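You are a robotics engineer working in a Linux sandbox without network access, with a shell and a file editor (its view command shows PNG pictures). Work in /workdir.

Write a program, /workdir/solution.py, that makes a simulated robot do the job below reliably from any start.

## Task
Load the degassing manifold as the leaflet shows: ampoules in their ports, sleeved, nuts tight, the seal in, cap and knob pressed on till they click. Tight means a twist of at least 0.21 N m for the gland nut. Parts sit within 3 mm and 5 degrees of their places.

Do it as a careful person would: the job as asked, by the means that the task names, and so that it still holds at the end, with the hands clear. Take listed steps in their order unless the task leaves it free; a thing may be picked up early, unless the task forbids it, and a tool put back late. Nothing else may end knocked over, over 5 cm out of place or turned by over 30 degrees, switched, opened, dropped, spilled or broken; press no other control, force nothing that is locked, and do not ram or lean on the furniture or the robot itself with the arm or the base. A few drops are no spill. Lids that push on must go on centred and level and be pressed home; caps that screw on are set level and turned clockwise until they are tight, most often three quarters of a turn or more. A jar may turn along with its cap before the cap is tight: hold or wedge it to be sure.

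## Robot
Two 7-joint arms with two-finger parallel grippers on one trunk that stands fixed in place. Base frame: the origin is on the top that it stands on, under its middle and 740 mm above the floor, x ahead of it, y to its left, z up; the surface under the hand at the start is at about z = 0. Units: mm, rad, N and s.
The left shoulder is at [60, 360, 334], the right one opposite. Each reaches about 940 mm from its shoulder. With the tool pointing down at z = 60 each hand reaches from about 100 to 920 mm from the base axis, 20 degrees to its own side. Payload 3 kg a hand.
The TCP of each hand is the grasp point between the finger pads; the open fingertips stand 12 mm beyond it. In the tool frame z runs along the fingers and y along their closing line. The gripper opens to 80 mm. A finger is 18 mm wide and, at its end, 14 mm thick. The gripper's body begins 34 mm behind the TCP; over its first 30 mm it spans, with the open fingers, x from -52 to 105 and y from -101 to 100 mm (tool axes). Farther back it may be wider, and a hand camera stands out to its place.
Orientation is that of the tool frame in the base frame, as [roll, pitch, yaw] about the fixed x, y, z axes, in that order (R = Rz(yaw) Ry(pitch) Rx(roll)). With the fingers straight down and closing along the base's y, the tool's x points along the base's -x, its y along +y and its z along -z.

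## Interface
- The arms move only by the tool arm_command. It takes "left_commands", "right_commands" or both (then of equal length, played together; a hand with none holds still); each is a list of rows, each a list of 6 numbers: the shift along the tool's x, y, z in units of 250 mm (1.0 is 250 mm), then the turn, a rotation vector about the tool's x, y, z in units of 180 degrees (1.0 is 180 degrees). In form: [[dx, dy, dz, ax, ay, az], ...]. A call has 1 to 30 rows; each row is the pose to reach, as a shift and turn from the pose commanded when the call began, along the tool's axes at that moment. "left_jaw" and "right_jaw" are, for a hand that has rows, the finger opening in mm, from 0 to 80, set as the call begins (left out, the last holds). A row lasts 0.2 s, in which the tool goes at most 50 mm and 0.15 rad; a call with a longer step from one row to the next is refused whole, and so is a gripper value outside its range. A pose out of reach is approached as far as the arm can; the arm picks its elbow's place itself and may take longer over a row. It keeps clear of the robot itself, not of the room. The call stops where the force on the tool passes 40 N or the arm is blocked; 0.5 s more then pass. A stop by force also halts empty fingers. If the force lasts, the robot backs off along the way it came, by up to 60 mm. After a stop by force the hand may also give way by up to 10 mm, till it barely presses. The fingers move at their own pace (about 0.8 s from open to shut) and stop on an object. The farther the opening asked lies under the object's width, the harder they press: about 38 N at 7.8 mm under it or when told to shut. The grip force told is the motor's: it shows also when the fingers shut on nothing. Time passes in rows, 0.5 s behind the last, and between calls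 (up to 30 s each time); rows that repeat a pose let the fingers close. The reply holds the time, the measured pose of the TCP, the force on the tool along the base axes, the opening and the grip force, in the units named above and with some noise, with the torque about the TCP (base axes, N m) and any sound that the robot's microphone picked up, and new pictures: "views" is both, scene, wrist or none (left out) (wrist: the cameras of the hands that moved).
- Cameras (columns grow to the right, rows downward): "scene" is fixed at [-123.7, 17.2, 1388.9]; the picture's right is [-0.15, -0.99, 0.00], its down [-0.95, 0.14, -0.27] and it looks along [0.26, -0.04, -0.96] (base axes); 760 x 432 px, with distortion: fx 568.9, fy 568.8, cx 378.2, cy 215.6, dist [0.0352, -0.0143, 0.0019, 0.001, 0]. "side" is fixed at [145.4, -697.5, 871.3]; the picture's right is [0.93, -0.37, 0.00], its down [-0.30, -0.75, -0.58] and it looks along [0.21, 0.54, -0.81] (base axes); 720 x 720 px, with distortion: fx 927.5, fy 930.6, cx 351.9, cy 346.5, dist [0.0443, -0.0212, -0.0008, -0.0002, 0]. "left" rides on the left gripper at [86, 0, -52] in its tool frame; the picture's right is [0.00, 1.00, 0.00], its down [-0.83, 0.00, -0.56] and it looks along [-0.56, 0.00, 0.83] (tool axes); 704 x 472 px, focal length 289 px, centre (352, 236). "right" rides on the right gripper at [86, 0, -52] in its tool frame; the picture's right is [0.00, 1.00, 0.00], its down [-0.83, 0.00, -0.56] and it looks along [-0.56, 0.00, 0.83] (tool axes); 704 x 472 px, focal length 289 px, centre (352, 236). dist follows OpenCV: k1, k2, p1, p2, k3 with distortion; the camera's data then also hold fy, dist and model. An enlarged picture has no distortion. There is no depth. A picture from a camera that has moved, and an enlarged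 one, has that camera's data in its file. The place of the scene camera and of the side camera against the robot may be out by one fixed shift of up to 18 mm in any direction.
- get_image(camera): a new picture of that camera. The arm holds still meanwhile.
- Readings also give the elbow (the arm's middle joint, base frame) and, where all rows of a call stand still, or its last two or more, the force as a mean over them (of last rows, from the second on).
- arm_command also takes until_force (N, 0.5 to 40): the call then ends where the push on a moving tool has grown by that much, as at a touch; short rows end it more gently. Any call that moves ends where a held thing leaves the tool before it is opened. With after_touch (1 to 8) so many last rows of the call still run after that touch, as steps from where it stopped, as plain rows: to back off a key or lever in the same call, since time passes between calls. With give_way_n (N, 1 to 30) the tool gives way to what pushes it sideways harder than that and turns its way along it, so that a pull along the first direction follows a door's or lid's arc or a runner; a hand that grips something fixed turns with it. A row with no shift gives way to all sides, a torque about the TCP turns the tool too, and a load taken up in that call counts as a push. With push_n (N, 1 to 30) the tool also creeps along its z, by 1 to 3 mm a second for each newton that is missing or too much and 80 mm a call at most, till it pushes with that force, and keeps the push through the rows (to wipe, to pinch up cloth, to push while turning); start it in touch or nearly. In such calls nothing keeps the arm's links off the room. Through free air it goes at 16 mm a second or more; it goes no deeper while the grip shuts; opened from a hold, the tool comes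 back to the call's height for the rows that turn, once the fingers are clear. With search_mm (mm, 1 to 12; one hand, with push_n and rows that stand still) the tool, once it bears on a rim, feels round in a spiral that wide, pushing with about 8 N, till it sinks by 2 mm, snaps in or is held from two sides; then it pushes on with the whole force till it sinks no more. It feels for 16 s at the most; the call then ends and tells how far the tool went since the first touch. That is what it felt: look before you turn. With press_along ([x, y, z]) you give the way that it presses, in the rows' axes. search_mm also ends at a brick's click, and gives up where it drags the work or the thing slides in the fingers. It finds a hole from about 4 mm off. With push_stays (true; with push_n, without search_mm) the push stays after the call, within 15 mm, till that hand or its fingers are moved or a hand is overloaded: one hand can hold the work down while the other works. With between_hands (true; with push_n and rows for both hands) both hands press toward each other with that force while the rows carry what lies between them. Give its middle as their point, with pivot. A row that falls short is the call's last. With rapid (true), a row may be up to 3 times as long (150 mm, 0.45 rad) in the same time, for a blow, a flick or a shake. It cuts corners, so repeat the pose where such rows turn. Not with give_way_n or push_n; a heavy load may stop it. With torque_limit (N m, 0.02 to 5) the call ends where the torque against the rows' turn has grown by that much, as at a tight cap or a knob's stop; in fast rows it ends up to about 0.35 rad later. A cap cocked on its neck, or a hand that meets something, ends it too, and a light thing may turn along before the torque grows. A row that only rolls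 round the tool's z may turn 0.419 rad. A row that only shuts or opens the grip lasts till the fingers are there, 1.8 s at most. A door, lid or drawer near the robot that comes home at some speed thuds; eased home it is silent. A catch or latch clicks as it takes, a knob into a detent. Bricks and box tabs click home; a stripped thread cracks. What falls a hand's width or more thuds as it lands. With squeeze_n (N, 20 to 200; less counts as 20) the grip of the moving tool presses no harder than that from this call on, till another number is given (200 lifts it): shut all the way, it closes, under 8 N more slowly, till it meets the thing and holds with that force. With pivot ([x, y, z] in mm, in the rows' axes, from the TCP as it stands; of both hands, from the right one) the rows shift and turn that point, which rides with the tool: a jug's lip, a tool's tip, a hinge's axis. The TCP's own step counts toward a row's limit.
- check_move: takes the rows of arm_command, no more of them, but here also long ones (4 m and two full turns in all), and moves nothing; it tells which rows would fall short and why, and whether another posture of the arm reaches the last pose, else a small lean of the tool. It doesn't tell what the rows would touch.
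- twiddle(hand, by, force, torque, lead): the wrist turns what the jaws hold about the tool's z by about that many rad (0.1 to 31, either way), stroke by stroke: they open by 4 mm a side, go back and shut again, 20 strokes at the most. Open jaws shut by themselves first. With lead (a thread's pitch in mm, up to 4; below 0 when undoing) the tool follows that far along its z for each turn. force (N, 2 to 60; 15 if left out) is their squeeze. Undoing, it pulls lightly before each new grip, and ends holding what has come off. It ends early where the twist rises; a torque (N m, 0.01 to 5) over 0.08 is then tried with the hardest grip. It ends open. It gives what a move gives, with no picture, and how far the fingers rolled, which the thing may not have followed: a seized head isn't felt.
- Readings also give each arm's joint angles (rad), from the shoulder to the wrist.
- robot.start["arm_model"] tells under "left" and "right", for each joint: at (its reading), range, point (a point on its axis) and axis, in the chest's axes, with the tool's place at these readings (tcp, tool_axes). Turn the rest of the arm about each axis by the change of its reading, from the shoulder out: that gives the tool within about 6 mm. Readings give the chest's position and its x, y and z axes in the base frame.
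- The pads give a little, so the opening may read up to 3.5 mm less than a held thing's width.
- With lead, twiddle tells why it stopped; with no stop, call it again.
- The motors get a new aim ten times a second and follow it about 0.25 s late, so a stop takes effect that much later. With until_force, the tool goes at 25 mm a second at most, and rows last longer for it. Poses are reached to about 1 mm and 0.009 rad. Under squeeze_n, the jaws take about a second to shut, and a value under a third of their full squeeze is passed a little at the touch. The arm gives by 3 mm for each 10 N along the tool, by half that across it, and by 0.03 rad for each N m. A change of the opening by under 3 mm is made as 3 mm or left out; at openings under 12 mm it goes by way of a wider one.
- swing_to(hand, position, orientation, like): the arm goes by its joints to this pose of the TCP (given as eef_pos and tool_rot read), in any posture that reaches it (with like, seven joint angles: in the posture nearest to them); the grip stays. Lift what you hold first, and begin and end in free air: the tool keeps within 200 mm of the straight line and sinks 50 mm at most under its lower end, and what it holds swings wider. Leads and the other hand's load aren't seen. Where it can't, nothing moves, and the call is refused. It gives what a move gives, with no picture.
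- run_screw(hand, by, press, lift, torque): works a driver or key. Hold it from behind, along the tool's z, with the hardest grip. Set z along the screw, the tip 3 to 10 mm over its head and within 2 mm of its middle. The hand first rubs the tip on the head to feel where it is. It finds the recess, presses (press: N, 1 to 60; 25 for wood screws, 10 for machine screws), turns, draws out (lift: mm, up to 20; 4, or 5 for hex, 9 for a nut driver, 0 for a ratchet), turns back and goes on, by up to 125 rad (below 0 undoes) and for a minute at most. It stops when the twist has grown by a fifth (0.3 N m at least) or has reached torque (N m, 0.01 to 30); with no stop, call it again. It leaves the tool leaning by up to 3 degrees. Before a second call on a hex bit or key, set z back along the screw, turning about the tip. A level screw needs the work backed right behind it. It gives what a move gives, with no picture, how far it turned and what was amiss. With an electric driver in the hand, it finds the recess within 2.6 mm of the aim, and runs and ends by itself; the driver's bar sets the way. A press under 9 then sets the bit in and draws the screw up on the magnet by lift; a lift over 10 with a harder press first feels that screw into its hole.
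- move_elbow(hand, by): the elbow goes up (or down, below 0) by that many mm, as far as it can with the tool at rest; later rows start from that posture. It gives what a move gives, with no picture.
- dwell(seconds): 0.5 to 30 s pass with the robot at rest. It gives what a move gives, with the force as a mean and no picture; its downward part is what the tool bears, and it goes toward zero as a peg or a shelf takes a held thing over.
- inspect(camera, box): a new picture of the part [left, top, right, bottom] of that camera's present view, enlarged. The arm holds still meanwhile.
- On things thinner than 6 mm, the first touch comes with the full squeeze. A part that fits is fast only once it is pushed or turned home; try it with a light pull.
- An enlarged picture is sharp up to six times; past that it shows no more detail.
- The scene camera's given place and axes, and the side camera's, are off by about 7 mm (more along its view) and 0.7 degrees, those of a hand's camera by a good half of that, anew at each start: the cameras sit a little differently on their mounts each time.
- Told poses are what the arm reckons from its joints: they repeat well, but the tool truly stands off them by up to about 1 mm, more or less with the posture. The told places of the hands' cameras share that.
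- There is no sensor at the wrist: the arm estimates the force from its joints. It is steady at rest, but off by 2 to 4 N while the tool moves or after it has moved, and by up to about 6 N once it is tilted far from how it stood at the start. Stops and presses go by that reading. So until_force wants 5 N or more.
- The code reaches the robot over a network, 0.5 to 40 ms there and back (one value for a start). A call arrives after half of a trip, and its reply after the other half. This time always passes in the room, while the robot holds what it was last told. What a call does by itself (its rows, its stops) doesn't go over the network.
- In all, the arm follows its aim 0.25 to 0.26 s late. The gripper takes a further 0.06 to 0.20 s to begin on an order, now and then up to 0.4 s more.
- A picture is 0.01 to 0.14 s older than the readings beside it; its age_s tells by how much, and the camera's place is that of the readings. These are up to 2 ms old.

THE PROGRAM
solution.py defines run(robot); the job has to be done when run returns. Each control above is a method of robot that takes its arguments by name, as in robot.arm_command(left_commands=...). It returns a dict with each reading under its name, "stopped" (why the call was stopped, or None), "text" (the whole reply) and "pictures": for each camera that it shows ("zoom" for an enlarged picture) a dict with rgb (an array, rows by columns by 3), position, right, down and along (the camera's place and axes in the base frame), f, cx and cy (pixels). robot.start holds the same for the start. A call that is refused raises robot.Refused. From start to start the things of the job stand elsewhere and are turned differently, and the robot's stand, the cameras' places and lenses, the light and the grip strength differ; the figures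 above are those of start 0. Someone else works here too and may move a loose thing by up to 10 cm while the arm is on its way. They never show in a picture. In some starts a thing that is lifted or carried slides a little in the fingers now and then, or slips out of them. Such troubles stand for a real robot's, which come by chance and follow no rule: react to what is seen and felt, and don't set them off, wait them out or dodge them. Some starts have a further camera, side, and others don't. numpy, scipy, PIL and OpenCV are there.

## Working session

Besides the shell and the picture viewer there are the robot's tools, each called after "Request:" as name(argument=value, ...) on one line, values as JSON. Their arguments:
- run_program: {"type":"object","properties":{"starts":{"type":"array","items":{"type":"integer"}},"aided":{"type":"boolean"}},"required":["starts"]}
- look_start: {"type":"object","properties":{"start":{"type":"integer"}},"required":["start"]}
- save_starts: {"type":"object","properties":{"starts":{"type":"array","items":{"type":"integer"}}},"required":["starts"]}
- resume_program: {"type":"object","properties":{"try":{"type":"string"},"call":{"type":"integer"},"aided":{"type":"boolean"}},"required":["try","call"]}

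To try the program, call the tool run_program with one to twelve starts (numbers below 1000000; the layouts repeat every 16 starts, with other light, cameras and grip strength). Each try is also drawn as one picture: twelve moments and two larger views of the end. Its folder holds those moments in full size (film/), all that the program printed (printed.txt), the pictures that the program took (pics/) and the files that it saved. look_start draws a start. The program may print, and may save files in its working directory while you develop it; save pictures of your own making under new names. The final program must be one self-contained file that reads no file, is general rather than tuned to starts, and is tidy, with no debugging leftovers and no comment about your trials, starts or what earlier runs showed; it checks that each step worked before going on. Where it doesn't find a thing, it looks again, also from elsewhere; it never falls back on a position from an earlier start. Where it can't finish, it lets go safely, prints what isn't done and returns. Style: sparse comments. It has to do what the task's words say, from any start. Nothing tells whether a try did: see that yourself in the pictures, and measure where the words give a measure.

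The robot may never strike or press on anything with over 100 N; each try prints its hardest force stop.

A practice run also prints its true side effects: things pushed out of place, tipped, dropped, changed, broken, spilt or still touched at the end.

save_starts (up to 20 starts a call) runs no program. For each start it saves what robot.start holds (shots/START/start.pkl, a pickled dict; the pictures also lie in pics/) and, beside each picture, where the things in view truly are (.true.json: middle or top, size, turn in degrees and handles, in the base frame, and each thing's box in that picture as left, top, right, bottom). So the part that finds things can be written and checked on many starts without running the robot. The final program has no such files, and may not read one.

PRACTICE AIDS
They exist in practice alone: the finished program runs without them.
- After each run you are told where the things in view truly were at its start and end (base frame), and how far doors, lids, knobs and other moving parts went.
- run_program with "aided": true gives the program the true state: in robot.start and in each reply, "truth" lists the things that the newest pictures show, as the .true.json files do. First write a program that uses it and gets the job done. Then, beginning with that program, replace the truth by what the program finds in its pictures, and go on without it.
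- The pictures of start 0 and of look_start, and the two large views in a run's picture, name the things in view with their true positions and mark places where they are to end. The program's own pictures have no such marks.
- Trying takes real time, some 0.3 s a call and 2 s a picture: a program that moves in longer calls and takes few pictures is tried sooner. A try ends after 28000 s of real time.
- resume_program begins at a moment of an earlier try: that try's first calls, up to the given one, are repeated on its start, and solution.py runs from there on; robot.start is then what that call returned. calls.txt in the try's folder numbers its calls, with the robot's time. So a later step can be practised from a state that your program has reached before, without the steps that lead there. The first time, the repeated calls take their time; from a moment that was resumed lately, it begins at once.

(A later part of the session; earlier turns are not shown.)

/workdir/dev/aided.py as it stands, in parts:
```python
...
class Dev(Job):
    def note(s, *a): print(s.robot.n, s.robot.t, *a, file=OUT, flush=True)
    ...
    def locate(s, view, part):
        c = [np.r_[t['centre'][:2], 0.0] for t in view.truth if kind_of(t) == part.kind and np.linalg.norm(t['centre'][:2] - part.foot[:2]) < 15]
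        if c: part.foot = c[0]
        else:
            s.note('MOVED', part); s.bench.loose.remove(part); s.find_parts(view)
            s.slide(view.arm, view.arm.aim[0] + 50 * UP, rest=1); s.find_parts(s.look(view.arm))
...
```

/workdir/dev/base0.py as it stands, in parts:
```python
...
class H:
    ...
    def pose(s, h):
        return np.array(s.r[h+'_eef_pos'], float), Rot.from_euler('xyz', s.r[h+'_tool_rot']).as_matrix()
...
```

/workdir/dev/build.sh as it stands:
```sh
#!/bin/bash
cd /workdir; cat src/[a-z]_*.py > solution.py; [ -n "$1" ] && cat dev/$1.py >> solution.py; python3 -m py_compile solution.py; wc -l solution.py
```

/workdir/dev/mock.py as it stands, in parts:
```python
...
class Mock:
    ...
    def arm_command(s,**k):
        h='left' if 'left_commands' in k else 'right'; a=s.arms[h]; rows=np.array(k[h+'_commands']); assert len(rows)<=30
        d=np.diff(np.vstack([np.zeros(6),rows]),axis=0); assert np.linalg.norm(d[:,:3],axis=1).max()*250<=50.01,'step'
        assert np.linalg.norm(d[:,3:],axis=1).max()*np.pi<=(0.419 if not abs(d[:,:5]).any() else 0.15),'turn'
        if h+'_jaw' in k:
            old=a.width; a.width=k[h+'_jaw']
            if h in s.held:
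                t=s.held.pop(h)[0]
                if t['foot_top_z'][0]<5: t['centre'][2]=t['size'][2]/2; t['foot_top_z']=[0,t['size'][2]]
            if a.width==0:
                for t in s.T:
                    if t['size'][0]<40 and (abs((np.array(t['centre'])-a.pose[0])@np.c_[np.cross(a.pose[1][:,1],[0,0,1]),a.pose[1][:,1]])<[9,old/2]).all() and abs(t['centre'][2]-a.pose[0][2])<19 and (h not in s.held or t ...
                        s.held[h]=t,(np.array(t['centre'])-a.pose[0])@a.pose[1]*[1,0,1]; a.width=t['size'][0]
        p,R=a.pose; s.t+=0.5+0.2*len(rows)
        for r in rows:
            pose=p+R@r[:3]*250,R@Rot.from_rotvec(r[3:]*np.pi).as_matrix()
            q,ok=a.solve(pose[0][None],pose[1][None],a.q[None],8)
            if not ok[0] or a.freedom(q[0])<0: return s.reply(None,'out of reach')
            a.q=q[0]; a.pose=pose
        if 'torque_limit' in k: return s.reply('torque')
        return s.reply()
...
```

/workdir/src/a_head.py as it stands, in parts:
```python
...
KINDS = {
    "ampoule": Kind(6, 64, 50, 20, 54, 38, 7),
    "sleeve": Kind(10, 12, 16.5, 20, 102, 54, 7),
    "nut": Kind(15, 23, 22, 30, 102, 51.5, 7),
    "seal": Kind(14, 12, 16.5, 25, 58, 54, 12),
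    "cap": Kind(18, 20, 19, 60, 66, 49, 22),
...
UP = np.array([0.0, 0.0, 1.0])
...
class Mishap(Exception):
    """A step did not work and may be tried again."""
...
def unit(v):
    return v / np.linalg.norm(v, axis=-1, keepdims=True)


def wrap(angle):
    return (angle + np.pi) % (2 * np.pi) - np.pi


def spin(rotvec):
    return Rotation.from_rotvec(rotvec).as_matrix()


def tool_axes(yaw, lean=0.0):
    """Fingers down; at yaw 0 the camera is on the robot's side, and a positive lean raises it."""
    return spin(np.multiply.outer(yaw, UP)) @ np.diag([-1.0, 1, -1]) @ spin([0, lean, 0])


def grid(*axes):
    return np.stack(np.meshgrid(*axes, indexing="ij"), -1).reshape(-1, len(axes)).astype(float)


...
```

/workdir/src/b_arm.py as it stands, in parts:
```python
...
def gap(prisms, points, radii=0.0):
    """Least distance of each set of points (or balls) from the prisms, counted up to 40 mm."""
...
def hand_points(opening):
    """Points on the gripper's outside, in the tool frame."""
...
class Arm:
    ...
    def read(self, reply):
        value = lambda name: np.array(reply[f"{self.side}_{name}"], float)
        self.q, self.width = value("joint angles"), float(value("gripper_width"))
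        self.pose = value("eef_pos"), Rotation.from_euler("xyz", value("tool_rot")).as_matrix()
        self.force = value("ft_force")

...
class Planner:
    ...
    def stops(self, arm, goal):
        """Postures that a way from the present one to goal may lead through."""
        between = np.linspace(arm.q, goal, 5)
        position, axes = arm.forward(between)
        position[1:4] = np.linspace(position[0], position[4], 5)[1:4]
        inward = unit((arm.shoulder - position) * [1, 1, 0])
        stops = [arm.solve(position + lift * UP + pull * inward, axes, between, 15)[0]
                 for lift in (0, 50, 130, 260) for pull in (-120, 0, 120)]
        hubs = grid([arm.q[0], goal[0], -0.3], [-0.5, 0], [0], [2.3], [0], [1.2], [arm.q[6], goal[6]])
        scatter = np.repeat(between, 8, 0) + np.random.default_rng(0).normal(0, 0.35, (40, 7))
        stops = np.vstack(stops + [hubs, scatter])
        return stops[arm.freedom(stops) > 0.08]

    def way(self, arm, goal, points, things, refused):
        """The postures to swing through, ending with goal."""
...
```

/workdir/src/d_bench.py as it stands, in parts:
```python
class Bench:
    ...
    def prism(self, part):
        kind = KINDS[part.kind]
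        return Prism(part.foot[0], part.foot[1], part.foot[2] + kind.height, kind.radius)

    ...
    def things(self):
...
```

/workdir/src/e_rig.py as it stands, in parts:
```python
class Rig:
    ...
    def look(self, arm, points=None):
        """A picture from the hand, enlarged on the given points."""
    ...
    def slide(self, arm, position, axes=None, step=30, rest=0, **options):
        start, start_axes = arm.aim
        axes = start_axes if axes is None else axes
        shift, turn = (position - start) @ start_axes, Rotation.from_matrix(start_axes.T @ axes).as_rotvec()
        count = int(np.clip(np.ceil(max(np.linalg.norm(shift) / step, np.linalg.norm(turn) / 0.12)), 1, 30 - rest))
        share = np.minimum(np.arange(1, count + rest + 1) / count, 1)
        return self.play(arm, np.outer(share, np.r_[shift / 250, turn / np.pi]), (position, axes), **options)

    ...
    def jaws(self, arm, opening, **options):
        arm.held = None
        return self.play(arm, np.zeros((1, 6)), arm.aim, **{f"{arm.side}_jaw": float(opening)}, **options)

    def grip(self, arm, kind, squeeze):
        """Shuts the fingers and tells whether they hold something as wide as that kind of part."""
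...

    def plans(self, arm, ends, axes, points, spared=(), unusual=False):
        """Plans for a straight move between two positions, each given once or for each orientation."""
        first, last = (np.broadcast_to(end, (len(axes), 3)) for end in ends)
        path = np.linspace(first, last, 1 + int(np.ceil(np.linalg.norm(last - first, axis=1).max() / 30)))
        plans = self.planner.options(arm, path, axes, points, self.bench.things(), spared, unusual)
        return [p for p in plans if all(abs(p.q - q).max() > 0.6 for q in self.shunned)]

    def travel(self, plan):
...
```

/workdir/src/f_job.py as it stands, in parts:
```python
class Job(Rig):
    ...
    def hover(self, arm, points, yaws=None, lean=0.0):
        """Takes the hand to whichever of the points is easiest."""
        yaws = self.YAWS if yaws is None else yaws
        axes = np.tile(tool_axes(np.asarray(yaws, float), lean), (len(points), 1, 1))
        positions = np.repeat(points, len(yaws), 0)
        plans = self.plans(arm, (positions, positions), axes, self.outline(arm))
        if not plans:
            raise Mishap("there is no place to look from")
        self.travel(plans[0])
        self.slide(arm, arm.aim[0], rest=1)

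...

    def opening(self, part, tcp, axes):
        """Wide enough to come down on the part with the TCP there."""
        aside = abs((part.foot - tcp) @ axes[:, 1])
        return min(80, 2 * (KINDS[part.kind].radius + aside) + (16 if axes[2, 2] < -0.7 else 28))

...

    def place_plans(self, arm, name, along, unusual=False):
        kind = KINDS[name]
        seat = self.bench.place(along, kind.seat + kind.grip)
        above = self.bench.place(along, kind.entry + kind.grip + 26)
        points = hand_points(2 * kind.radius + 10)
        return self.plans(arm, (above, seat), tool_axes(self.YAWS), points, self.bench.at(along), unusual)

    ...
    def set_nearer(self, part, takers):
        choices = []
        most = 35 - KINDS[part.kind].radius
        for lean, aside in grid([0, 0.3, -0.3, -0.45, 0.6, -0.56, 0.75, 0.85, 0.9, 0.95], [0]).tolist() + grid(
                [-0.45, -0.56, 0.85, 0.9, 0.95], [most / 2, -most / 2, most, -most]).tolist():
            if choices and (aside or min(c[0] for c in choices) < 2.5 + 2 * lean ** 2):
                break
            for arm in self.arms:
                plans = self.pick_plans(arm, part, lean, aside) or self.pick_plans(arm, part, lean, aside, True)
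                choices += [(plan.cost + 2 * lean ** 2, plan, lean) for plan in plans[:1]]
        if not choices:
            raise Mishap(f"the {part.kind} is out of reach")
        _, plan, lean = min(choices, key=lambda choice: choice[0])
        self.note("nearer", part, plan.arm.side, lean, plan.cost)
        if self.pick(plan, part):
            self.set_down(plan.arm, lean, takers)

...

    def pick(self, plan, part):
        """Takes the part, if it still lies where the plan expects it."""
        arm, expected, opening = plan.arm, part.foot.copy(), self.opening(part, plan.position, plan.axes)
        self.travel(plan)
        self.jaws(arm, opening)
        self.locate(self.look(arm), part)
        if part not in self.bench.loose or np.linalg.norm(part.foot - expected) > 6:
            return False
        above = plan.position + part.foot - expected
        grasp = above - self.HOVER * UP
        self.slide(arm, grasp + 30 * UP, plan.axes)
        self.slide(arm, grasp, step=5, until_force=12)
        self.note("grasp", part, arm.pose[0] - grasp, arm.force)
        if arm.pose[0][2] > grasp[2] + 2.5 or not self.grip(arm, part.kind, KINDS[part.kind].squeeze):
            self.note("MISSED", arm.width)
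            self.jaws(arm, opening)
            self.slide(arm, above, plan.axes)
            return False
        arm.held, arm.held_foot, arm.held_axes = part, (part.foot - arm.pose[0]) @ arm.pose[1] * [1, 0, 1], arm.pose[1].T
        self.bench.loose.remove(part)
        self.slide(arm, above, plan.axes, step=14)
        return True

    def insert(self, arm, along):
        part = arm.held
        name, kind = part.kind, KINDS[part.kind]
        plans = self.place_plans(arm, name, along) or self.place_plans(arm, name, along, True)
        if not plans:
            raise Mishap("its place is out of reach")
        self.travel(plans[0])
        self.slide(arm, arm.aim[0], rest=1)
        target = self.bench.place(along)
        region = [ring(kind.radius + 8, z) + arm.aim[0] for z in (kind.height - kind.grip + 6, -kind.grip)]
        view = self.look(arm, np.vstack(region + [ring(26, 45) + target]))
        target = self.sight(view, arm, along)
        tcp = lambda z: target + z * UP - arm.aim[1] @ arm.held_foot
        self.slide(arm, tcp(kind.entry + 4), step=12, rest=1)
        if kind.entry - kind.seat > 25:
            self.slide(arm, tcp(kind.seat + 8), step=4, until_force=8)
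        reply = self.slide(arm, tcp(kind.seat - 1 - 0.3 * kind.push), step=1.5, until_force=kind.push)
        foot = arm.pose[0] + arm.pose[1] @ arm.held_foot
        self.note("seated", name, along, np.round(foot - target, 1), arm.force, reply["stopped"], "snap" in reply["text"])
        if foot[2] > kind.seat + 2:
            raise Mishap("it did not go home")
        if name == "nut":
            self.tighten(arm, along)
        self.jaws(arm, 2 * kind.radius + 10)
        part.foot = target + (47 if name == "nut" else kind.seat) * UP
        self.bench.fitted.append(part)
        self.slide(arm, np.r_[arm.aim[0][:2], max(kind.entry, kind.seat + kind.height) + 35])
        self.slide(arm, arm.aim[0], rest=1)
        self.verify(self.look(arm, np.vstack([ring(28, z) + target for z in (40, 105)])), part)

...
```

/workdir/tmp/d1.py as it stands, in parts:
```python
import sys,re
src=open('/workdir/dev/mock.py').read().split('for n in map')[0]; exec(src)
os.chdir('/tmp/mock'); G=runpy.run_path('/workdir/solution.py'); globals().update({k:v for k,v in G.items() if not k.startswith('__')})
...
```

```bash
cd /workdir; python3 - <<'E'
s=open('src/f_job.py').read()
a=s.index('    def opening(self, part'); b=s.index('    def place_plans')
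s=s[:a]+'''    def opening(self, part, axes):
        return 2 * KINDS[part.kind].radius + (16 if axes[2, 2] < -0.65 else 28)

    def pick_plans(self, arm, part, lean=0.0, unusual=False):
        """Plans to come down on a part. A leaning hand goes as low as it can, and may grip a little short."""
        if lean:
            axes = tool_axes(np.tile(np.arange(48) * np.pi / 24, 2), lean)
            lowest = (hand_points(0) @ axes[0].T)[:, 2].min()
            short = np.repeat(6 * abs(np.sin(lean)) + np.array([0, 2.5]), 48)[:, None]
            grasp = part.foot + (1.5 - lowest) * UP - short * level(axes[:, :, 2])
        else:
            axes, grasp = tool_axes(self.YAWS), part.foot + KINDS[part.kind].grip * UP
        points = hand_points(self.opening(part, axes[0]))
        plans = self.plans(arm, (grasp + self.HOVER * UP, grasp), axes, points, [self.bench.prism(part)], unusual)
        offset = lambda plan: np.linalg.norm((plan.position - part.foot)[:2])
        return sorted((p._replace(cost=p.cost + 0.1 * offset(p)) for p in plans), key=lambda p: p.cost)

    def sweep(self, part):
        """Draws a part out of a corner along the bench, with the pad of one finger."""
        radius, length, points = KINDS[part.kind].radius, 65, hand_points(80)
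        others = [b for b in self.bench.things() if b != self.bench.prism(part)]
        bases = np.array([arm.shoulder * [1, 1, 0] for arm in self.arms])
        choices = []
        for lean, tilt, side in grid([-0.3, -0.15, 0], [0.2, 0.35], [-1, 1]):
            axes = tool_axes(np.arange(72) * np.pi / 36, lean) @ spin([side * -tilt, 0, 0])
            along = -side * level(axes[:, :, 1])
            pad = axes @ [-2, 40 * side, 12]
            low = part.foot - (radius + 5) * along - pad * [1, 1, 0] + (1.5 - (points @ axes[0].T)[:, 2].min()) * UP
            track = part.foot + np.linspace(0, length, 6)[:, None] * along[:, None]
            gain = np.linalg.norm(track[:, -1, None] - bases, axis=2).min(1) - np.linalg.norm(part.foot - bases, axis=1).min()
            useful = (gain > 20) & (gap(others, track + 5 * UP, radius) > 6)
            if useful.any():
                axes, low, along = axes[useful], low[useful], along[useful]
                for arm in self.arms:
                    path = (low + self.HOVER * UP, low, low + length * along)
                    plans = self.plans(arm, path, axes, points, [self.bench.prism(part)], True)
                    choices += [(plan.cost + abs(lean) + tilt, plan, side) for plan in plans[:1]]
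        if not choices:
            raise Mishap(f"the {part.kind} is out of reach")
        _, plan, side = min(choices, key=lambda choice: choice[0])
        self.note("sweep", part, plan, side)
        above = self.approach(plan, part, 80)
        if above is not None and self.lower(plan.arm, above):
            shift = -side * length * level(plan.axes[:, 1])
            self.slide(plan.arm, plan.arm.aim[0] + shift, step=5, until_force=12)
            part.foot = part.foot + shift * (1 - 5 / length)
            self.slide(plan.arm, plan.arm.aim[0] - 4 * unit(shift))
            self.slide(plan.arm, above + shift, plan.axes, rest=1)
            self.locate(self.look(plan.arm), part)

'''+s[b:]
a=s.index('        most = 35'); b=s.index('        _, plan, lean = min(choices')
s=s[:a]+'''        for lean in (0, 0.3, -0.3, -0.45, 0.6, -0.56, 0.75, 0.85, 0.9, 0.95):
            for arm in self.arms:
                plans = self.pick_plans(arm, part, lean) or self.pick_plans(arm, part, lean, True)
                choices += [(plan.cost + 2 * lean ** 2, plan, lean) for plan in plans[:1]]
            if choices and min(c[0] for c in choices) < 2.5 + 2 * lean ** 2:
                break
        if not choices:
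            return self.sweep(part)
'''+s[b:]
a=s.index('    def pick(self'); b=s.index('    def insert')
s=s[:a]+'''    def approach(self, plan, part, opening):
        """Goes over the part and looks. Gives the plan's start, set right, or None if the part has been moved."""
        expected = part.foot.copy()
        self.travel(plan)
        self.jaws(plan.arm, opening)
        self.locate(self.look(plan.arm), part)
        if part in self.bench.loose and np.linalg.norm(part.foot - expected) < 6:
            return plan.position + part.foot - expected

    def lower(self, arm, above):
        """Comes down from above; goes back up if the hand meets something on the way."""
        low, axes = above - self.HOVER * UP, arm.aim[1]
        self.slide(arm, low + 30 * UP)
        self.slide(arm, low, step=5, until_force=12)
        self.note("low", arm.pose[0] - low, arm.force)
        if arm.pose[0][2] < low[2] + 2.5:
            return True
        self.slide(arm, above, axes)
        return False

    def pick(self, plan, part):
        arm, opening = plan.arm, self.opening(part, plan.axes)
        above = self.approach(plan, part, opening)
        if above is None or not self.lower(arm, above):
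            return False
        if self.grip(arm, part.kind, KINDS[part.kind].squeeze):
            arm.held, arm.held_axes = part, arm.pose[1].T
            arm.held_foot = (part.foot - arm.pose[0]) @ arm.pose[1] * [1, 0, 1]
            self.bench.loose.remove(part)
        else:
            self.note("MISSED", arm.width)
            self.jaws(arm, opening)
        self.slide(arm, above, plan.axes, step=14)
        return arm.held is not None

'''+s[b:]
open('src/f_job.py','w').write(s)
s=open('src/e_rig.py').read()
a=s.index('    def plans(self'); b=s.index('        plans = self.planner.options')
s=s[:a]+'''    def plans(self, arm, corners, axes, points, spared=(), unusual=False):
        """Plans for straight moves from corner to corner, each given once or for each orientation."""
        corners = [np.broadcast_to(corner, (len(axes), 3)) for corner in corners]
        legs = [np.linspace(a, b, 2 + int(np.linalg.norm(b - a, axis=1).max() / 30))[1:] for a, b in zip(corners, corners[1:])]
        path = np.vstack([corners[:1]] + legs)
'''+s[b:]
open('src/e_rig.py','w').write(s)
s=open('src/f_job.py').read().replace("(positions, positions)","[positions]"); open('src/f_job.py','w').write(s)
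s=open('src/a_head.py').read().replace('def wrap(','def level(v):\n    return unit(v * [1, 1, 0])\n\n\ndef wrap('); open('src/a_head.py','w').write(s)
s=open('src/b_arm.py').read().replace('unit((arm.shoulder - position) * [1, 1, 0])','level(arm.shoulder - position)'); open('src/b_arm.py','w').write(s)
s=open('dev/mock.py').read()
s=s.replace("            a.q=q[0]; a.pose=pose\n","""            if a.width==80 and pose[0][2]<40 and abs(pose[0][2]-a.pose[0][2])<.1:
                for t in s.T:
                    if t['size'][0]<40 and np.linalg.norm(np.array(t['centre'][:2])-a.pose[0][:2])<32: t['centre']=(t['centre']+pose[0]-a.pose[0]).tolist()
            a.q=q[0]; a.pose=pose
""")
open('dev/mock.py','w').write(s)
E
dev/build.sh aided; OMP_NUM_THREADS=1 python3 dev/mock.py 10; grep -A3 'sweep' /tmp/mock/10/out.txt | cut -c1-350; grep -h 'nearer\|MISH' /tmp/mock/10/out.txt | cut -c1-150 | head -12
```

```text
911 solution.py
FAILED Mishap('the sleeve would not go in')
10 False sim 309 cpu 41 swings 53 mishaps 18 strokes 0
34 39.4 nearer Part(kind='nut', foot=array([  33., -153.,    0.]), colour=None) left -0.3 2.92356874836606
49 57.9 nearer Part(kind='sleeve', foot=array([ 97., 222.,   0.]), colour=None) right -0.3 2.513055665045523
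66 79.7 nearer Part(kind='seal', foot=array([153., 465.,   0.]), colour=None) left 0.9 3.9098790331670354
80 97.7 MISHAP corner the sleeve is out of reach
83 99.3 MISHAP corner the sleeve is out of reach
86 100.9 MISHAP corner the sleeve is out of reach
89 102.5 MISHAP corner the sleeve is out of reach
92 104.1 MISHAP corner the sleeve is out of reach
95 105.7 MISHAP corner the sleeve is out of reach
98 107.3 MISHAP corner the sleeve is out of reach
101 108.9 MISHAP corner the sleeve is out of reach
104 110.5 MISHAP corner the sleeve is out of reach
```

```bash
cd /workdir && ls && wc -l src/*.py dev/*.py && cat src/a_head.py src/b_arm.py
```

```text
__pycache__
dev
pics
runs
shots
solution.py
src
start0
tmp
   76 src/a_head.py
  258 src/b_arm.py
   24 src/c_view.py
   34 src/d_bench.py
  145 src/e_rig.py
  302 src/f_job.py
   72 dev/aided.py
   59 dev/base0.py
   42 dev/kin0.py
   50 dev/mock.py
   14 dev/mont.py
   10 dev/showlog.py
   44 dev/vis0.py
 1130 total
"""Loads the degassing manifold as its leaflet shows, guided by the two hand cameras."""
from collections import namedtuple
from dataclasses import dataclass
from itertools import permutations

import cv2
import numpy as np
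from scipy.optimize import least_squares
from scipy.sparse.csgraph import dijkstra
from scipy.spatial.transform import Rotation

# Sizes in mm. grip: TCP over the part's foot; entry and seat: its foot as it meets its place and when home.
Kind = namedtuple("Kind", "radius height grip squeeze entry seat push")
KINDS = {
    "ampoule": Kind(6, 64, 50, 20, 54, 38, 7),
    "sleeve": Kind(10, 12, 16.5, 20, 102, 54, 7),
    "nut": Kind(15, 23, 22, 30, 102, 51.5, 7),
    "seal": Kind(14, 12, 16.5, 25, 58, 54, 12),
    "cap": Kind(18, 20, 19, 60, 66, 49, 22),
    "knob": Kind(15, 18, 18, 60, 66, 54, 24),
}
# Places along the manifold, from its middle.
PORTS = (93, 31, -31, -93)
GAUGE, VENT = 155, -155
LEAFLET_COLOURS = ("green", "red", "yellow", "blue")
UP = np.array([0.0, 0.0, 1.0])
CAMERA_PLACE = np.array([86.0, 0, -52])
CAMERA_AXES = np.array([[0, 1, 0], [-0.827, 0, -0.562], [-0.562, 0, 0.827]])


class Mishap(Exception):
    """A step did not work and may be tried again."""


@dataclass(eq=False)
class Part:
    kind: str
    foot: np.ndarray
    colour: str = None


def unit(v):
    return v / np.linalg.norm(v, axis=-1, keepdims=True)


def level(v):
    return unit(v * [1, 1, 0])


def wrap(angle):
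    return (angle + np.pi) % (2 * np.pi) - np.pi


def spin(rotvec):
    return Rotation.from_rotvec(rotvec).as_matrix()


def tool_axes(yaw, lean=0.0):
    """Fingers down; at yaw 0 the camera is on the robot's side, and a positive lean raises it."""
    return spin(np.multiply.outer(yaw, UP)) @ np.diag([-1.0, 1, -1]) @ spin([0, lean, 0])


def grid(*axes):
    return np.stack(np.meshgrid(*axes, indexing="ij"), -1).reshape(-1, len(axes)).astype(float)


def placed(points, pose):
    """Points of a thing that stands at pose (x, y, yaw), in the base frame."""
    return np.asarray(points, float) @ spin(pose[2] * UP).T + [pose[0], pose[1], 0]


def ring(radius, z, y=0.0, count=36):
    angle = np.arange(count) * 2 * np.pi / count
    return np.c_[radius * np.cos(angle), y + radius * np.sin(angle), np.full(count, z)]


# Upright solid: a rectangle widened by radius; slope leans its front face back.
Prism = namedtuple("Prism", "x y top radius half_x half_y yaw slope", defaults=(0, 0, 0, 0))
# How an arm stands at the start of a straight move.
Plan = namedtuple("Plan", "cost arm q position axes")


def gap(prisms, points, radii=0.0):
    """Least distance of each set of points (or balls) from the prisms, counted up to 40 mm."""
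    radii = np.broadcast_to(radii, points.shape[:-1])
    least = np.full(points.shape[:-1], 40.0)
    for b in prisms:
        dx, dy, z = points[..., 0] - b.x, points[..., 1] - b.y, points[..., 2]
        reach = radii + b.radius + np.hypot(b.half_x, b.half_y) + 40
        near = (z - radii < b.top + 40) & (abs(dx) < reach) & (abs(dy) < reach)
        dx, dy, z = dx[near], dy[near], z[near]
        u, v = dx * np.cos(b.yaw) + dy * np.sin(b.yaw), dy * np.cos(b.yaw) - dx * np.sin(b.yaw)
        u = np.maximum(u - b.half_x, (b.slope * z - u - b.half_x) / np.hypot(1, b.slope))
        side = np.hypot(np.maximum(u, 0), np.maximum(abs(v) - b.half_y, 0)) - b.radius
        distance = np.hypot(np.maximum(side, 0), np.maximum(z - b.top, 0))
        inside = np.minimum(np.maximum(side, z - b.top), 0)
        least[near] = np.minimum(least[near], distance + inside - radii[near])
    return least.min(-1)


def hand_points(opening):
    """Points on the gripper's outside, in the tool frame."""
    half = opening / 2
    return np.vstack([
        grid([-20, -7, 7, 20], np.linspace(-102, 102, 18), [-34]),
        grid([-26, 26], np.linspace(-102, 102, 9), [-62, -105]),
        grid([-52, -30], [-16, 0, 16], [-42, -76]),
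        grid([-11, 0, 11], [-13, 0, 13], [-11, 11]) @ spin([0, -0.6, 0]).T + [93, 0, -65],
        [[45, 0, -82], [65, 0, -74]],
        grid([-9, 0, 9], [-half - 14, -half, half, half + 14], [12, 2, -8]),
        grid([-11, 11], [-half - 26, half + 26], [-24]),
    ])


def balls(a, b, radius, count):
    return np.c_[np.linspace(a, b, count), np.full(count, radius)]


class Arm:
    """One arm's kinematics and shape, and what it was last told."""

    def __init__(self, start, side):
        model, chest = start["arm_model"][side], np.array(start["chest position"])
        self.side, self.sign = side, 1 if side == "left" else -1
        self.zero = np.array(model["at"])
        self.low, self.high = np.array(model["range"]).T
        self.points, self.axes = model["point"] + chest, unit(np.array(model["axis"]))
        self.tcp = model["tcp"] + chest
        self.tool = Rotation.from_matrix(np.transpose(model["tool_axes"])).as_matrix()
        self.shoulder, _, upper, elbow, wrist, _, flange = self.points
        s, a, z = self.shoulder, self.axes, self.tool[:, 2]
        fore, plate = a[4] * np.sign(a[4] @ (wrist - elbow)), -self.sign * a[5]
        hand = np.vstack([balls([0, -70, -70], [0, 70, -70], 42, 5), [[93, 0, -65, 20], [0, 0, -10, 30]]])
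        hand[:, :3] = hand[:, :3] @ self.tool.T + self.tcp
        links = [
            (0, balls(s - 72 * a[1], s + 72 * a[1], 60, 5)),
            (2, balls(s, upper - 60 * unit(upper - s), 60, 6)),
            (3, balls(elbow - 56 * a[3], elbow + 56 * a[3], 58, 3)),
            (4, balls(wrist - 310 * fore, wrist - 170 * fore, 58, 4)),
            (4, balls(wrist - 150 * fore + 45 * plate, wrist + 78 * plate, 52, 4)),
            (5, balls(wrist, flange - 107 * z, 50, 3)),
            (5, balls(flange - 145 * z, flange - 30 * z, 46, 4)),
            (6, hand),
        ]
        self.link = np.concatenate([[k] * len(b) for k, b in links])
        self.centres, self.radii = np.hsplit(np.vstack([b for _, b in links]), [3])
        self.radii = self.radii[:, 0]
        self.read(start)
        self.aim = self.pose
        self.mount = np.zeros(6)
        self.held = None
        position, axes = np.array([[370.0, 330 * self.sign, 550]]), tool_axes(np.zeros(1))
        q = self.solve(position, axes, self.seeds(position, axes, False)[1][:1], 30)[0]
        self.parking = Plan(0, self, q[0], position[0], axes[0])

    def read(self, reply):
        value = lambda name: np.array(reply[f"{self.side}_{name}"], float)
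        self.q, self.width = value("joint angles"), float(value("gripper_width"))
        self.pose = value("eef_pos"), Rotation.from_euler("xyz", value("tool_rot")).as_matrix()
        self.force = value("ft_force")

    def frames(self, q):
        turn, shift, turns, shifts = np.eye(3), np.zeros(3), [], []
        for axis, point, angle in zip(self.axes, self.points, (q - self.zero).T):
            k, angle = np.cross(np.eye(3), axis), angle[:, None, None]
            joint = np.eye(3) + np.sin(angle) * k + (1 - np.cos(angle)) * (k @ k)
            shift = shift + (turn @ (point - joint @ point)[..., None])[..., 0]
            turn = turn @ joint
            turns.append(turn)
            shifts.append(shift)
        return np.stack(turns, 1), np.stack(shifts, 1)

    def forward(self, q):
        turns, shifts = self.frames(q)
        return turns[:, 6] @ self.tcp + shifts[:, 6], turns[:, 6] @ self.tool

    def shape(self, q):
        turns, shifts = self.frames(q)
        return (turns[:, self.link] @ self.centres[..., None])[..., 0] + shifts[:, self.link]

    def solve(self, position, axes, q, rounds):
        """Postures for the given tool poses, from the postures q, and which of them were found."""
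        middle = (self.low + self.high) / 2
        for _ in range(rounds):
            turns, shifts = self.frames(q)
            tcp = turns[:, 6] @ self.tcp + shifts[:, 6]
            twist = Rotation.from_matrix(axes @ (turns[:, 6] @ self.tool).transpose(0, 2, 1)).as_rotvec()
            error = np.c_[(position - tcp) / 300, twist]
            about = (turns @ self.axes[..., None])[..., 0]
            pivots = (turns @ self.points[..., None])[..., 0] + shifts
            jacobian = np.concatenate([np.cross(about, tcp[:, None] - pivots) / 300, about], 2)
            normal = jacobian.transpose(0, 2, 1) @ jacobian + 3e-4 * np.eye(6)
            step = (jacobian @ np.linalg.solve(normal, error[..., None]))[..., 0]
            q = middle + wrap(q + step / np.maximum(1, abs(step).max(1, keepdims=True) / 0.4) - middle)
            q[:, 3] = np.maximum(q[:, 3], 0.52)
        return q, abs(error).max(1) < 2e-3

    def seeds(self, position, axes, unusual):
        """Starting postures for each tool pose: the plain one, or many with the elbow and wrist turned."""
        if unusual:
            q = np.random.default_rng(0).uniform([-1.7, -0.3, 0, 1.5, -3, -0.5, 0], [1.7, 1.3, 1, 2.9, 3, 2, 0], (40, 7))
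            q[:, 2] = -q[:, 0] * (0.5 + q[:, 2] / 2)
        else:
            q = np.array([[-0.7 * turn, 0.3, turn, 2, 0, 0.8, 0] for turn in (0, -0.5, 0.5)])
        index = np.repeat(np.arange(len(axes)), len(q))
        q = np.tile(q, (len(axes), 1))
        out = position[index] - self.shoulder
        q[:, 0] += self.axes[0, 2] * np.arctan2(out[:, 1], out[:, 0])
        rest = self.forward(q)[1].transpose(0, 2, 1) @ axes[index]
        roll = np.arctan2(rest[:, 1, 0] - rest[:, 0, 1], rest[:, 0, 0] + rest[:, 1, 1])
        q[:, 6] = roll * np.sign(self.axes[6] @ self.tool[:, 2])
        return index, q

    def freedom(self, q):
        return np.minimum(q - self.low, self.high - q).min(-1)


class Planner:
    """Chooses postures and ways that keep the arms off the bench's things and each other."""

    TRAVEL_MARGIN, WORK_MARGIN = 12, 2

    def __init__(self, arms):
        self.arms = arms
        self.trunk = [Prism(0, 0, 60, 52), Prism(-15, 0, 130, 50), Prism(-40, 0, 2000, 45)]
        for arm in arms:
            x, y, _ = arm.shoulder
            self.trunk += [Prism(x, y, 125, 107), Prism(x, y, 280, 86)]

    def hand_room(self, position, axes, points, things, margin):
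        points = points @ axes.transpose(0, 2, 1) + position[:, None]
        over_bench = points[..., 2].min(1) - (margin - 1)
        return np.minimum.reduce([gap(things, points) - margin, gap(self.trunk, points) + 1, over_bench])

    def arm_room(self, arm, q, things, other_parked=False):
        def apart(a, mine, b, theirs):
            distance = np.linalg.norm(a[:, :, None] - b[:, None], axis=-1) - mine[:, None] - theirs
            return distance.min((1, 2))

        other = next(a for a in self.arms if a is not arm)
        beside = other.shape((other.parking.q if other_parked else other.q)[None])
        centres, link, radii = arm.shape(q), arm.link, arm.radii
        outer, hand, inner = (link >= 3) & (link < 6), link == 6, link < 3
        return np.minimum.reduce([
            gap(things, centres[:, outer], radii[outer]) - 12,
            gap(self.trunk, centres[:, outer], radii[outer]),
            (centres[:, outer, 2] - radii[outer]).min(1) - 15,
            apart(centres[:, link > 0], radii[link > 0], beside, other.radii) - 22,
            apart(centres[:, link > 4], radii[link > 4], centres[:, inner], radii[inner]) - 15,
            apart(centres[:, hand], radii[hand], centres[:, link == 4][:, :5], radii[link == 4][:5]) - 5,
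        ])

    def options(self, arm, path, axes, points, things, spared=(), unusual=False):
        """Plans, best first, for a straight path (positions by orientation) that starts in free air.

        Along the path the hand may come close to the things, and the spared ones don't count."""
        others = [b for b in things if b not in spared]
        room = self.hand_room(path[0], axes, points, things, self.TRAVEL_MARGIN)
        for position in path[1:]:
            room = np.minimum(room, self.hand_room(position, axes, points, others, self.WORK_MARGIN))
        path, axes, room = path[:, room > 0], axes[room > 0], room[room > 0]
        if not len(axes):
            return []
        index, q = arm.seeds(path[0], axes, unusual)
        first, cost = q, 0.15 * np.maximum(0, 10 - room[index])
        for step, position in enumerate(path):
            q, found = arm.solve(position[index], axes[index], q, 8 if step else 30)
            first = first if step else q
            keep = found & (arm.freedom(q) > 0.07)
            if not keep.any():
                return []
            index, q, first, cost = index[keep], q[keep], first[keep], cost[keep]
            slack = self.arm_room(arm, q, things, other_parked=True)
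            strain = 6 * np.maximum(0, 0.45 - arm.freedom(q)) + 3 * np.maximum(0, 0.9 - q[:, 3])
            cost = cost + (strain + 0.06 * np.maximum(0, 20 - slack)) / len(path) + np.where(slack > 0, 0, np.inf)
        cost += 0.3 * abs(first - arm.q).max(1) + 0.4 * abs(first[:, [2, 4]]).sum(1) + 0.1 * abs(first[:, 6] + 0.8)
        return [Plan(cost[i], arm, first[i], path[0, index[i]], axes[index[i]])
                for i in np.argsort(cost) if np.isfinite(cost[i])]

    def room(self, arm, q, points, things, margin):
        return np.minimum(self.hand_room(*arm.forward(q), points, things, margin), self.arm_room(arm, q, things))

    def stops(self, arm, goal):
        """Postures that a way from the present one to goal may lead through."""
        between = np.linspace(arm.q, goal, 5)
        position, axes = arm.forward(between)
        position[1:4] = np.linspace(position[0], position[4], 5)[1:4]
        inward = level(arm.shoulder - position)
        stops = [arm.solve(position + lift * UP + pull * inward, axes, between, 15)[0]
                 for lift in (0, 50, 130, 260) for pull in (-120, 0, 120)]
        hubs = grid([arm.q[0], goal[0], -0.3], [-0.5, 0], [0], [2.3], [0], [1.2], [arm.q[6], goal[6]])
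        scatter = np.repeat(between, 8, 0) + np.random.default_rng(0).normal(0, 0.35, (40, 7))
        stops = np.vstack(stops + [hubs, scatter])
        return stops[arm.freedom(stops) > 0.08]

    def way(self, arm, goal, points, things, refused):
        """The postures to swing through, ending with goal."""
        def clear(a, b):
            if any(abs(np.r_[a, b] - pair).max() < 0.1 for pair in refused):
                return False
            q = np.linspace(a, b, int(abs(b - a).max() / 0.03) + 3)
            tcp = arm.forward(q)[0]
            if np.linalg.norm(tcp - np.linspace(tcp[0], tcp[-1], len(q)), axis=1).max() > 170:
                return False
            if tcp[:, 2].min() < min(tcp[0, 2], tcp[-1, 2]) - 40:
                return False
            room = self.room(arm, q, points, things, self.TRAVEL_MARGIN)
            tight_ends = [min(room[i], 0) - 1 + 30 * abs(q - q[i]).max(1) for i in (0, -1)]
            return (room >= np.minimum(0, np.minimum(*tight_ends))).all()

        if clear(arm.q, goal):
            return [goal]
        stops = self.stops(arm, goal)
        nodes = np.vstack([arm.q, goal, stops[self.room(arm, stops, points, things, self.TRAVEL_MARGIN) > 5]])
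        change = abs(nodes[:, None] - nodes)
        time = 1 + change.max(2) + 0.3 * change.sum(2)
        checked = set()
        for _ in range(400):
            before = dijkstra(time, indices=0, return_predecessors=True)[1]
            if before[1] < 0:
                break
            route = [1]
            while route[0]:
                route.insert(0, before[route[0]])
            for leg in zip(route, route[1:]):
                if leg not in checked and not clear(*nodes[list(leg)]):
                    time[leg] = 0
                    break
                checked.add(leg)
            else:
                return list(nodes[route[1:]])
        raise Mishap("there is no clear way for the arm")
```

```bash
cd /workdir && cat src/c_view.py src/d_bench.py src/e_rig.py
```

```text
class View:
    """A hand camera's picture, and where it was taken from."""

    def __init__(self, picture, arm):
        self.rgb = np.asarray(picture["rgb"], np.float32)
        self.f, self.centre = picture["f"], np.array([picture["cx"], picture["cy"]]) - 0.5
        self.told_position = np.array(picture["position"], float)
        self.told_axes = Rotation.from_matrix([picture["right"], picture["down"], picture["along"]]).as_matrix()
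        self.tool = arm.pose
        self.correct(arm.mount)

    def correct(self, mount):
        """Takes in the camera's error on its mount: a shift and a turn in its own axes."""
        self.position = self.told_position + mount[:3] @ self.told_axes
        self.axes = spin(mount[3:]).T @ self.told_axes

    def depth(self, points):
        return (points - self.position) @ self.axes[2]

    def project(self, points):
        local = (points - self.position) @ self.axes.T
        return self.f * local[..., :2] / np.maximum(local[..., 2:], 1) + self.centre


class Bench:
    """What is known of the things on the bench."""

    def __init__(self):
        self.manifold = self.rack = self.leaflet = None
        self.loose, self.fitted = [], []

    def place(self, along, z=0.0):
        return placed([0, along, z], self.manifold)

    def prism(self, part):
        kind = KINDS[part.kind]
        return Prism(part.foot[0], part.foot[1], part.foot[2] + kind.height, kind.radius)

    def at(self, along):
        """The solids that stand at one place of the manifold."""
        x, y, _ = self.place(along)
        top, radius = {GAUGE: (58, 15), VENT: (66, 12)}.get(along, (54, 11))
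        return [Prism(x, y, top, radius)] + [self.prism(p) for p in self.fitted if np.hypot(*(p.foot[:2] - [x, y])) < 20]

    def things(self):
        if self.manifold is None:
            return [Prism(650, 0, 330, 0, 400, 900)]
        x, y, yaw = self.manifold
        things = [Prism(x, y, 10, 0, 50, 200, yaw), Prism(x, y, 38, 0, 20, 180, yaw),
                  Prism(*self.rack[:2], 26, 0, 16, 82, self.rack[2]), Prism(*self.rack[:2], 8, 0, 14, 102, self.rack[2]),
                  Prism(*placed([96, 0, 0], self.leaflet)[:2], 275, 0, 106, 220, self.leaflet[2], 0.5)]
        # The room beside and behind the work is not looked at, so the arms stay out of it.
        things += [Prism(x + 500, y + side * 720, 420, 0, 400, 200) for side in (-1, 1)]
        things += [Prism(0, side * (max(side * y + 720, 520) + 200), 2000, 0, 2000, 200) for side in (-1, 1)]
        things += [Prism(x + 580, y, 2000, 0, 200, 2000)]
        return things + [b for along in (*PORTS, GAUGE, VENT) for b in self.at(along)] + [self.prism(p) for p in self.loose]


class Rig:
    """The robot's moves and pictures, among the things known to stand on the bench."""

    YAWS = np.arange(24) * np.pi / 12

    def __init__(self, robot):
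        self.robot = robot
        self.arms = [Arm(robot.start, side) for side in ("left", "right")]
        self.planner = Planner(self.arms)
        self.bench = Bench()
        self.shunned = []
        self.working = None

    def call(self, name, **arguments):
        reply = getattr(self.robot, name)(**arguments)
        for arm in self.arms:
            arm.read(reply)
        return reply

    def look(self, arm, points=None):
        """A picture from the hand, enlarged on the given points."""
        if points is None:
            return View(self.robot.get_image(camera=arm.side)["pictures"][arm.side], arm)
        sample = self.robot.start["pictures"][arm.side]
        size = np.array(np.shape(sample["rgb"])[1::-1])
        tcp, axes = arm.pose
        local = ((points - tcp) @ axes - CAMERA_PLACE) @ CAMERA_AXES.T
        pixels = np.clip(sample["f"] * local[:, :2] / np.maximum(local[:, 2:], 1) + size / 2, 0, size)
        low, high = pixels.min(0), pixels.max(0)
        half = size / 2 * np.clip(((high - low) / size).max(), 0.2, 1)
        middle = np.clip((low + high) / 2, half, size - half)
        box = [int(round(v)) for v in (*(middle - half), *(middle + half))]
        return View(self.robot.inspect(camera=arm.side, box=box)["pictures"]["zoom"], arm)

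    def play(self, arm, rows, end, **options):
        """Runs rows that lead to the pose end. Only a touch that was asked for may stop them."""
        reply = self.call("arm_command", **{f"{arm.side}_commands": np.array(rows).tolist()}, **options)
        short = "out of reach" in reply["text"]
        guided = any(name in options for name in ("until_force", "torque_limit", "push_n"))
        arm.aim = arm.pose if reply["stopped"] or short or "push_n" in options else end
        self.check_grip(arm)
        if short or (reply["stopped"] and not guided):
            self.shunned.append(arm.q)
            raise Mishap(f"the {arm.side} arm was held up")
        return reply

    def slide(self, arm, position, axes=None, step=30, rest=0, **options):
        start, start_axes = arm.aim
        axes = start_axes if axes is None else axes
        shift, turn = (position - start) @ start_axes, Rotation.from_matrix(start_axes.T @ axes).as_rotvec()
        count = int(np.clip(np.ceil(max(np.linalg.norm(shift) / step, np.linalg.norm(turn) / 0.12)), 1, 30 - rest))
        share = np.minimum(np.arange(1, count + rest + 1) / count, 1)
        return self.play(arm, np.outer(share, np.r_[shift / 250, turn / np.pi]), (position, axes), **options)

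    def roll(self, arm, angle, step=0.41, rest=0, **options):
        """Turns the tool about its own axis; with the fingers down, a positive angle is clockwise."""
        count = max(1, int(np.ceil(abs(angle) / step)))
        share = np.minimum(np.arange(1, count + rest + 1) / count, 1)
        end = arm.aim[0], arm.aim[1] @ spin(angle * UP)
        return self.play(arm, np.outer(share, [0, 0, 0, 0, 0, angle / np.pi]), end, **options)

    def jaws(self, arm, opening, **options):
        arm.held = None
        return self.play(arm, np.zeros((1, 6)), arm.aim, **{f"{arm.side}_jaw": float(opening)}, **options)

    def grip(self, arm, kind, squeeze):
        """Shuts the fingers and tells whether they hold something as wide as that kind of part."""
        self.jaws(arm, 0, squeeze_n=squeeze)
        for _ in range(3):
            before = arm.width
            self.play(arm, np.zeros((1, 6)), arm.aim)
            if abs(arm.width - before) < 0.8:
                break
        return -3.5 < arm.width - 2 * KINDS[kind].radius < 2

    def check_grip(self, arm):
        if arm.held and arm.width < 2 * KINDS[arm.held.kind].radius - 5:
            arm.held = None
            raise Mishap("the part slipped out of the fingers")

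    def outline(self, arm, opening=None):
        """Points on the hand and on what it holds."""
        points = hand_points(arm.width if opening is None else opening)
        if not arm.held:
            return points
        kind = KINDS[arm.held.kind]
        body = np.vstack([ring(kind.radius, z, count=10) for z in (0, kind.height / 2)])
        return np.vstack([points, body @ arm.held_axes.T + arm.held_foot])

    def plans(self, arm, corners, axes, points, spared=(), unusual=False):
        """Plans for straight moves from corner to corner, each given once or for each orientation."""
        corners = [np.broadcast_to(corner, (len(axes), 3)) for corner in corners]
        legs = [np.linspace(a, b, 2 + int(np.linalg.norm(b - a, axis=1).max() / 30))[1:] for a, b in zip(corners, corners[1:])]
        path = np.vstack([corners[:1]] + legs)
        plans = self.planner.options(arm, path, axes, points, self.bench.things(), spared, unusual)
        return [p for p in plans if all(abs(p.q - q).max() > 0.6 for q in self.shunned)]

    def travel(self, plan):
        arm, refused = plan.arm, []
        if self.working not in (None, arm):
            self.park(self.working)
        self.working = arm
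        while len(refused) < 5:
            try:
                for q in self.planner.way(arm, plan.q, self.outline(arm), self.bench.things(), refused):
                    leg = np.r_[arm.q, q]
                    pose = (plan.position, plan.axes) if q is plan.q else [v[0] for v in arm.forward(q[None])]
                    self.swing(arm, pose, q)
                return
            except self.robot.Refused:
                refused.append(leg)
        self.shunned.append(plan.q)
        raise Mishap(f"the {arm.side} arm cannot get there")

    def swing(self, arm, pose, q):
        orientation = Rotation.from_matrix(pose[1]).as_euler("xyz")
        reply = self.call("swing_to", hand=arm.side, position=pose[0].tolist(), orientation=orientation.tolist(),
                          like=q.tolist())
        arm.aim = arm.pose if reply["stopped"] else tuple(pose)
        self.check_grip(arm)
        if reply["stopped"]:
            raise Mishap(f"the {arm.side} arm was held up")

    def park(self, arm):
        self.working = arm
        self.travel(arm.parking)
        self.working = None

    def roll_range(self, arm, opening, spared=()):
        """How far the tool can turn back and on about its axis where it stands."""
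        position, axes = arm.aim
        things = self.bench.things()
        others = [b for b in things if b not in spared]
        limits = []
        for step in (-0.1, 0.1):
            turned = axes @ spin(np.outer(np.arange(1, 56) * step, UP))
            q = arm.q + np.outer(np.arange(1, 56) * step * np.sign(arm.axes[6] @ arm.tool[:, 2]), np.eye(7)[6])
            room = self.planner.hand_room(np.tile(position, (55, 1)), turned, hand_points(opening), others, 1)
            free = (room > 0) & (self.planner.arm_room(arm, q, things) > -3)
            free &= np.minimum(q[:, 6] - arm.low[6], arm.high[6] - q[:, 6]) > 0.5
            free[:np.argmax(free[:8])] = True
            limits.append(step * np.argmin(np.r_[free, False]))
        return limits
```

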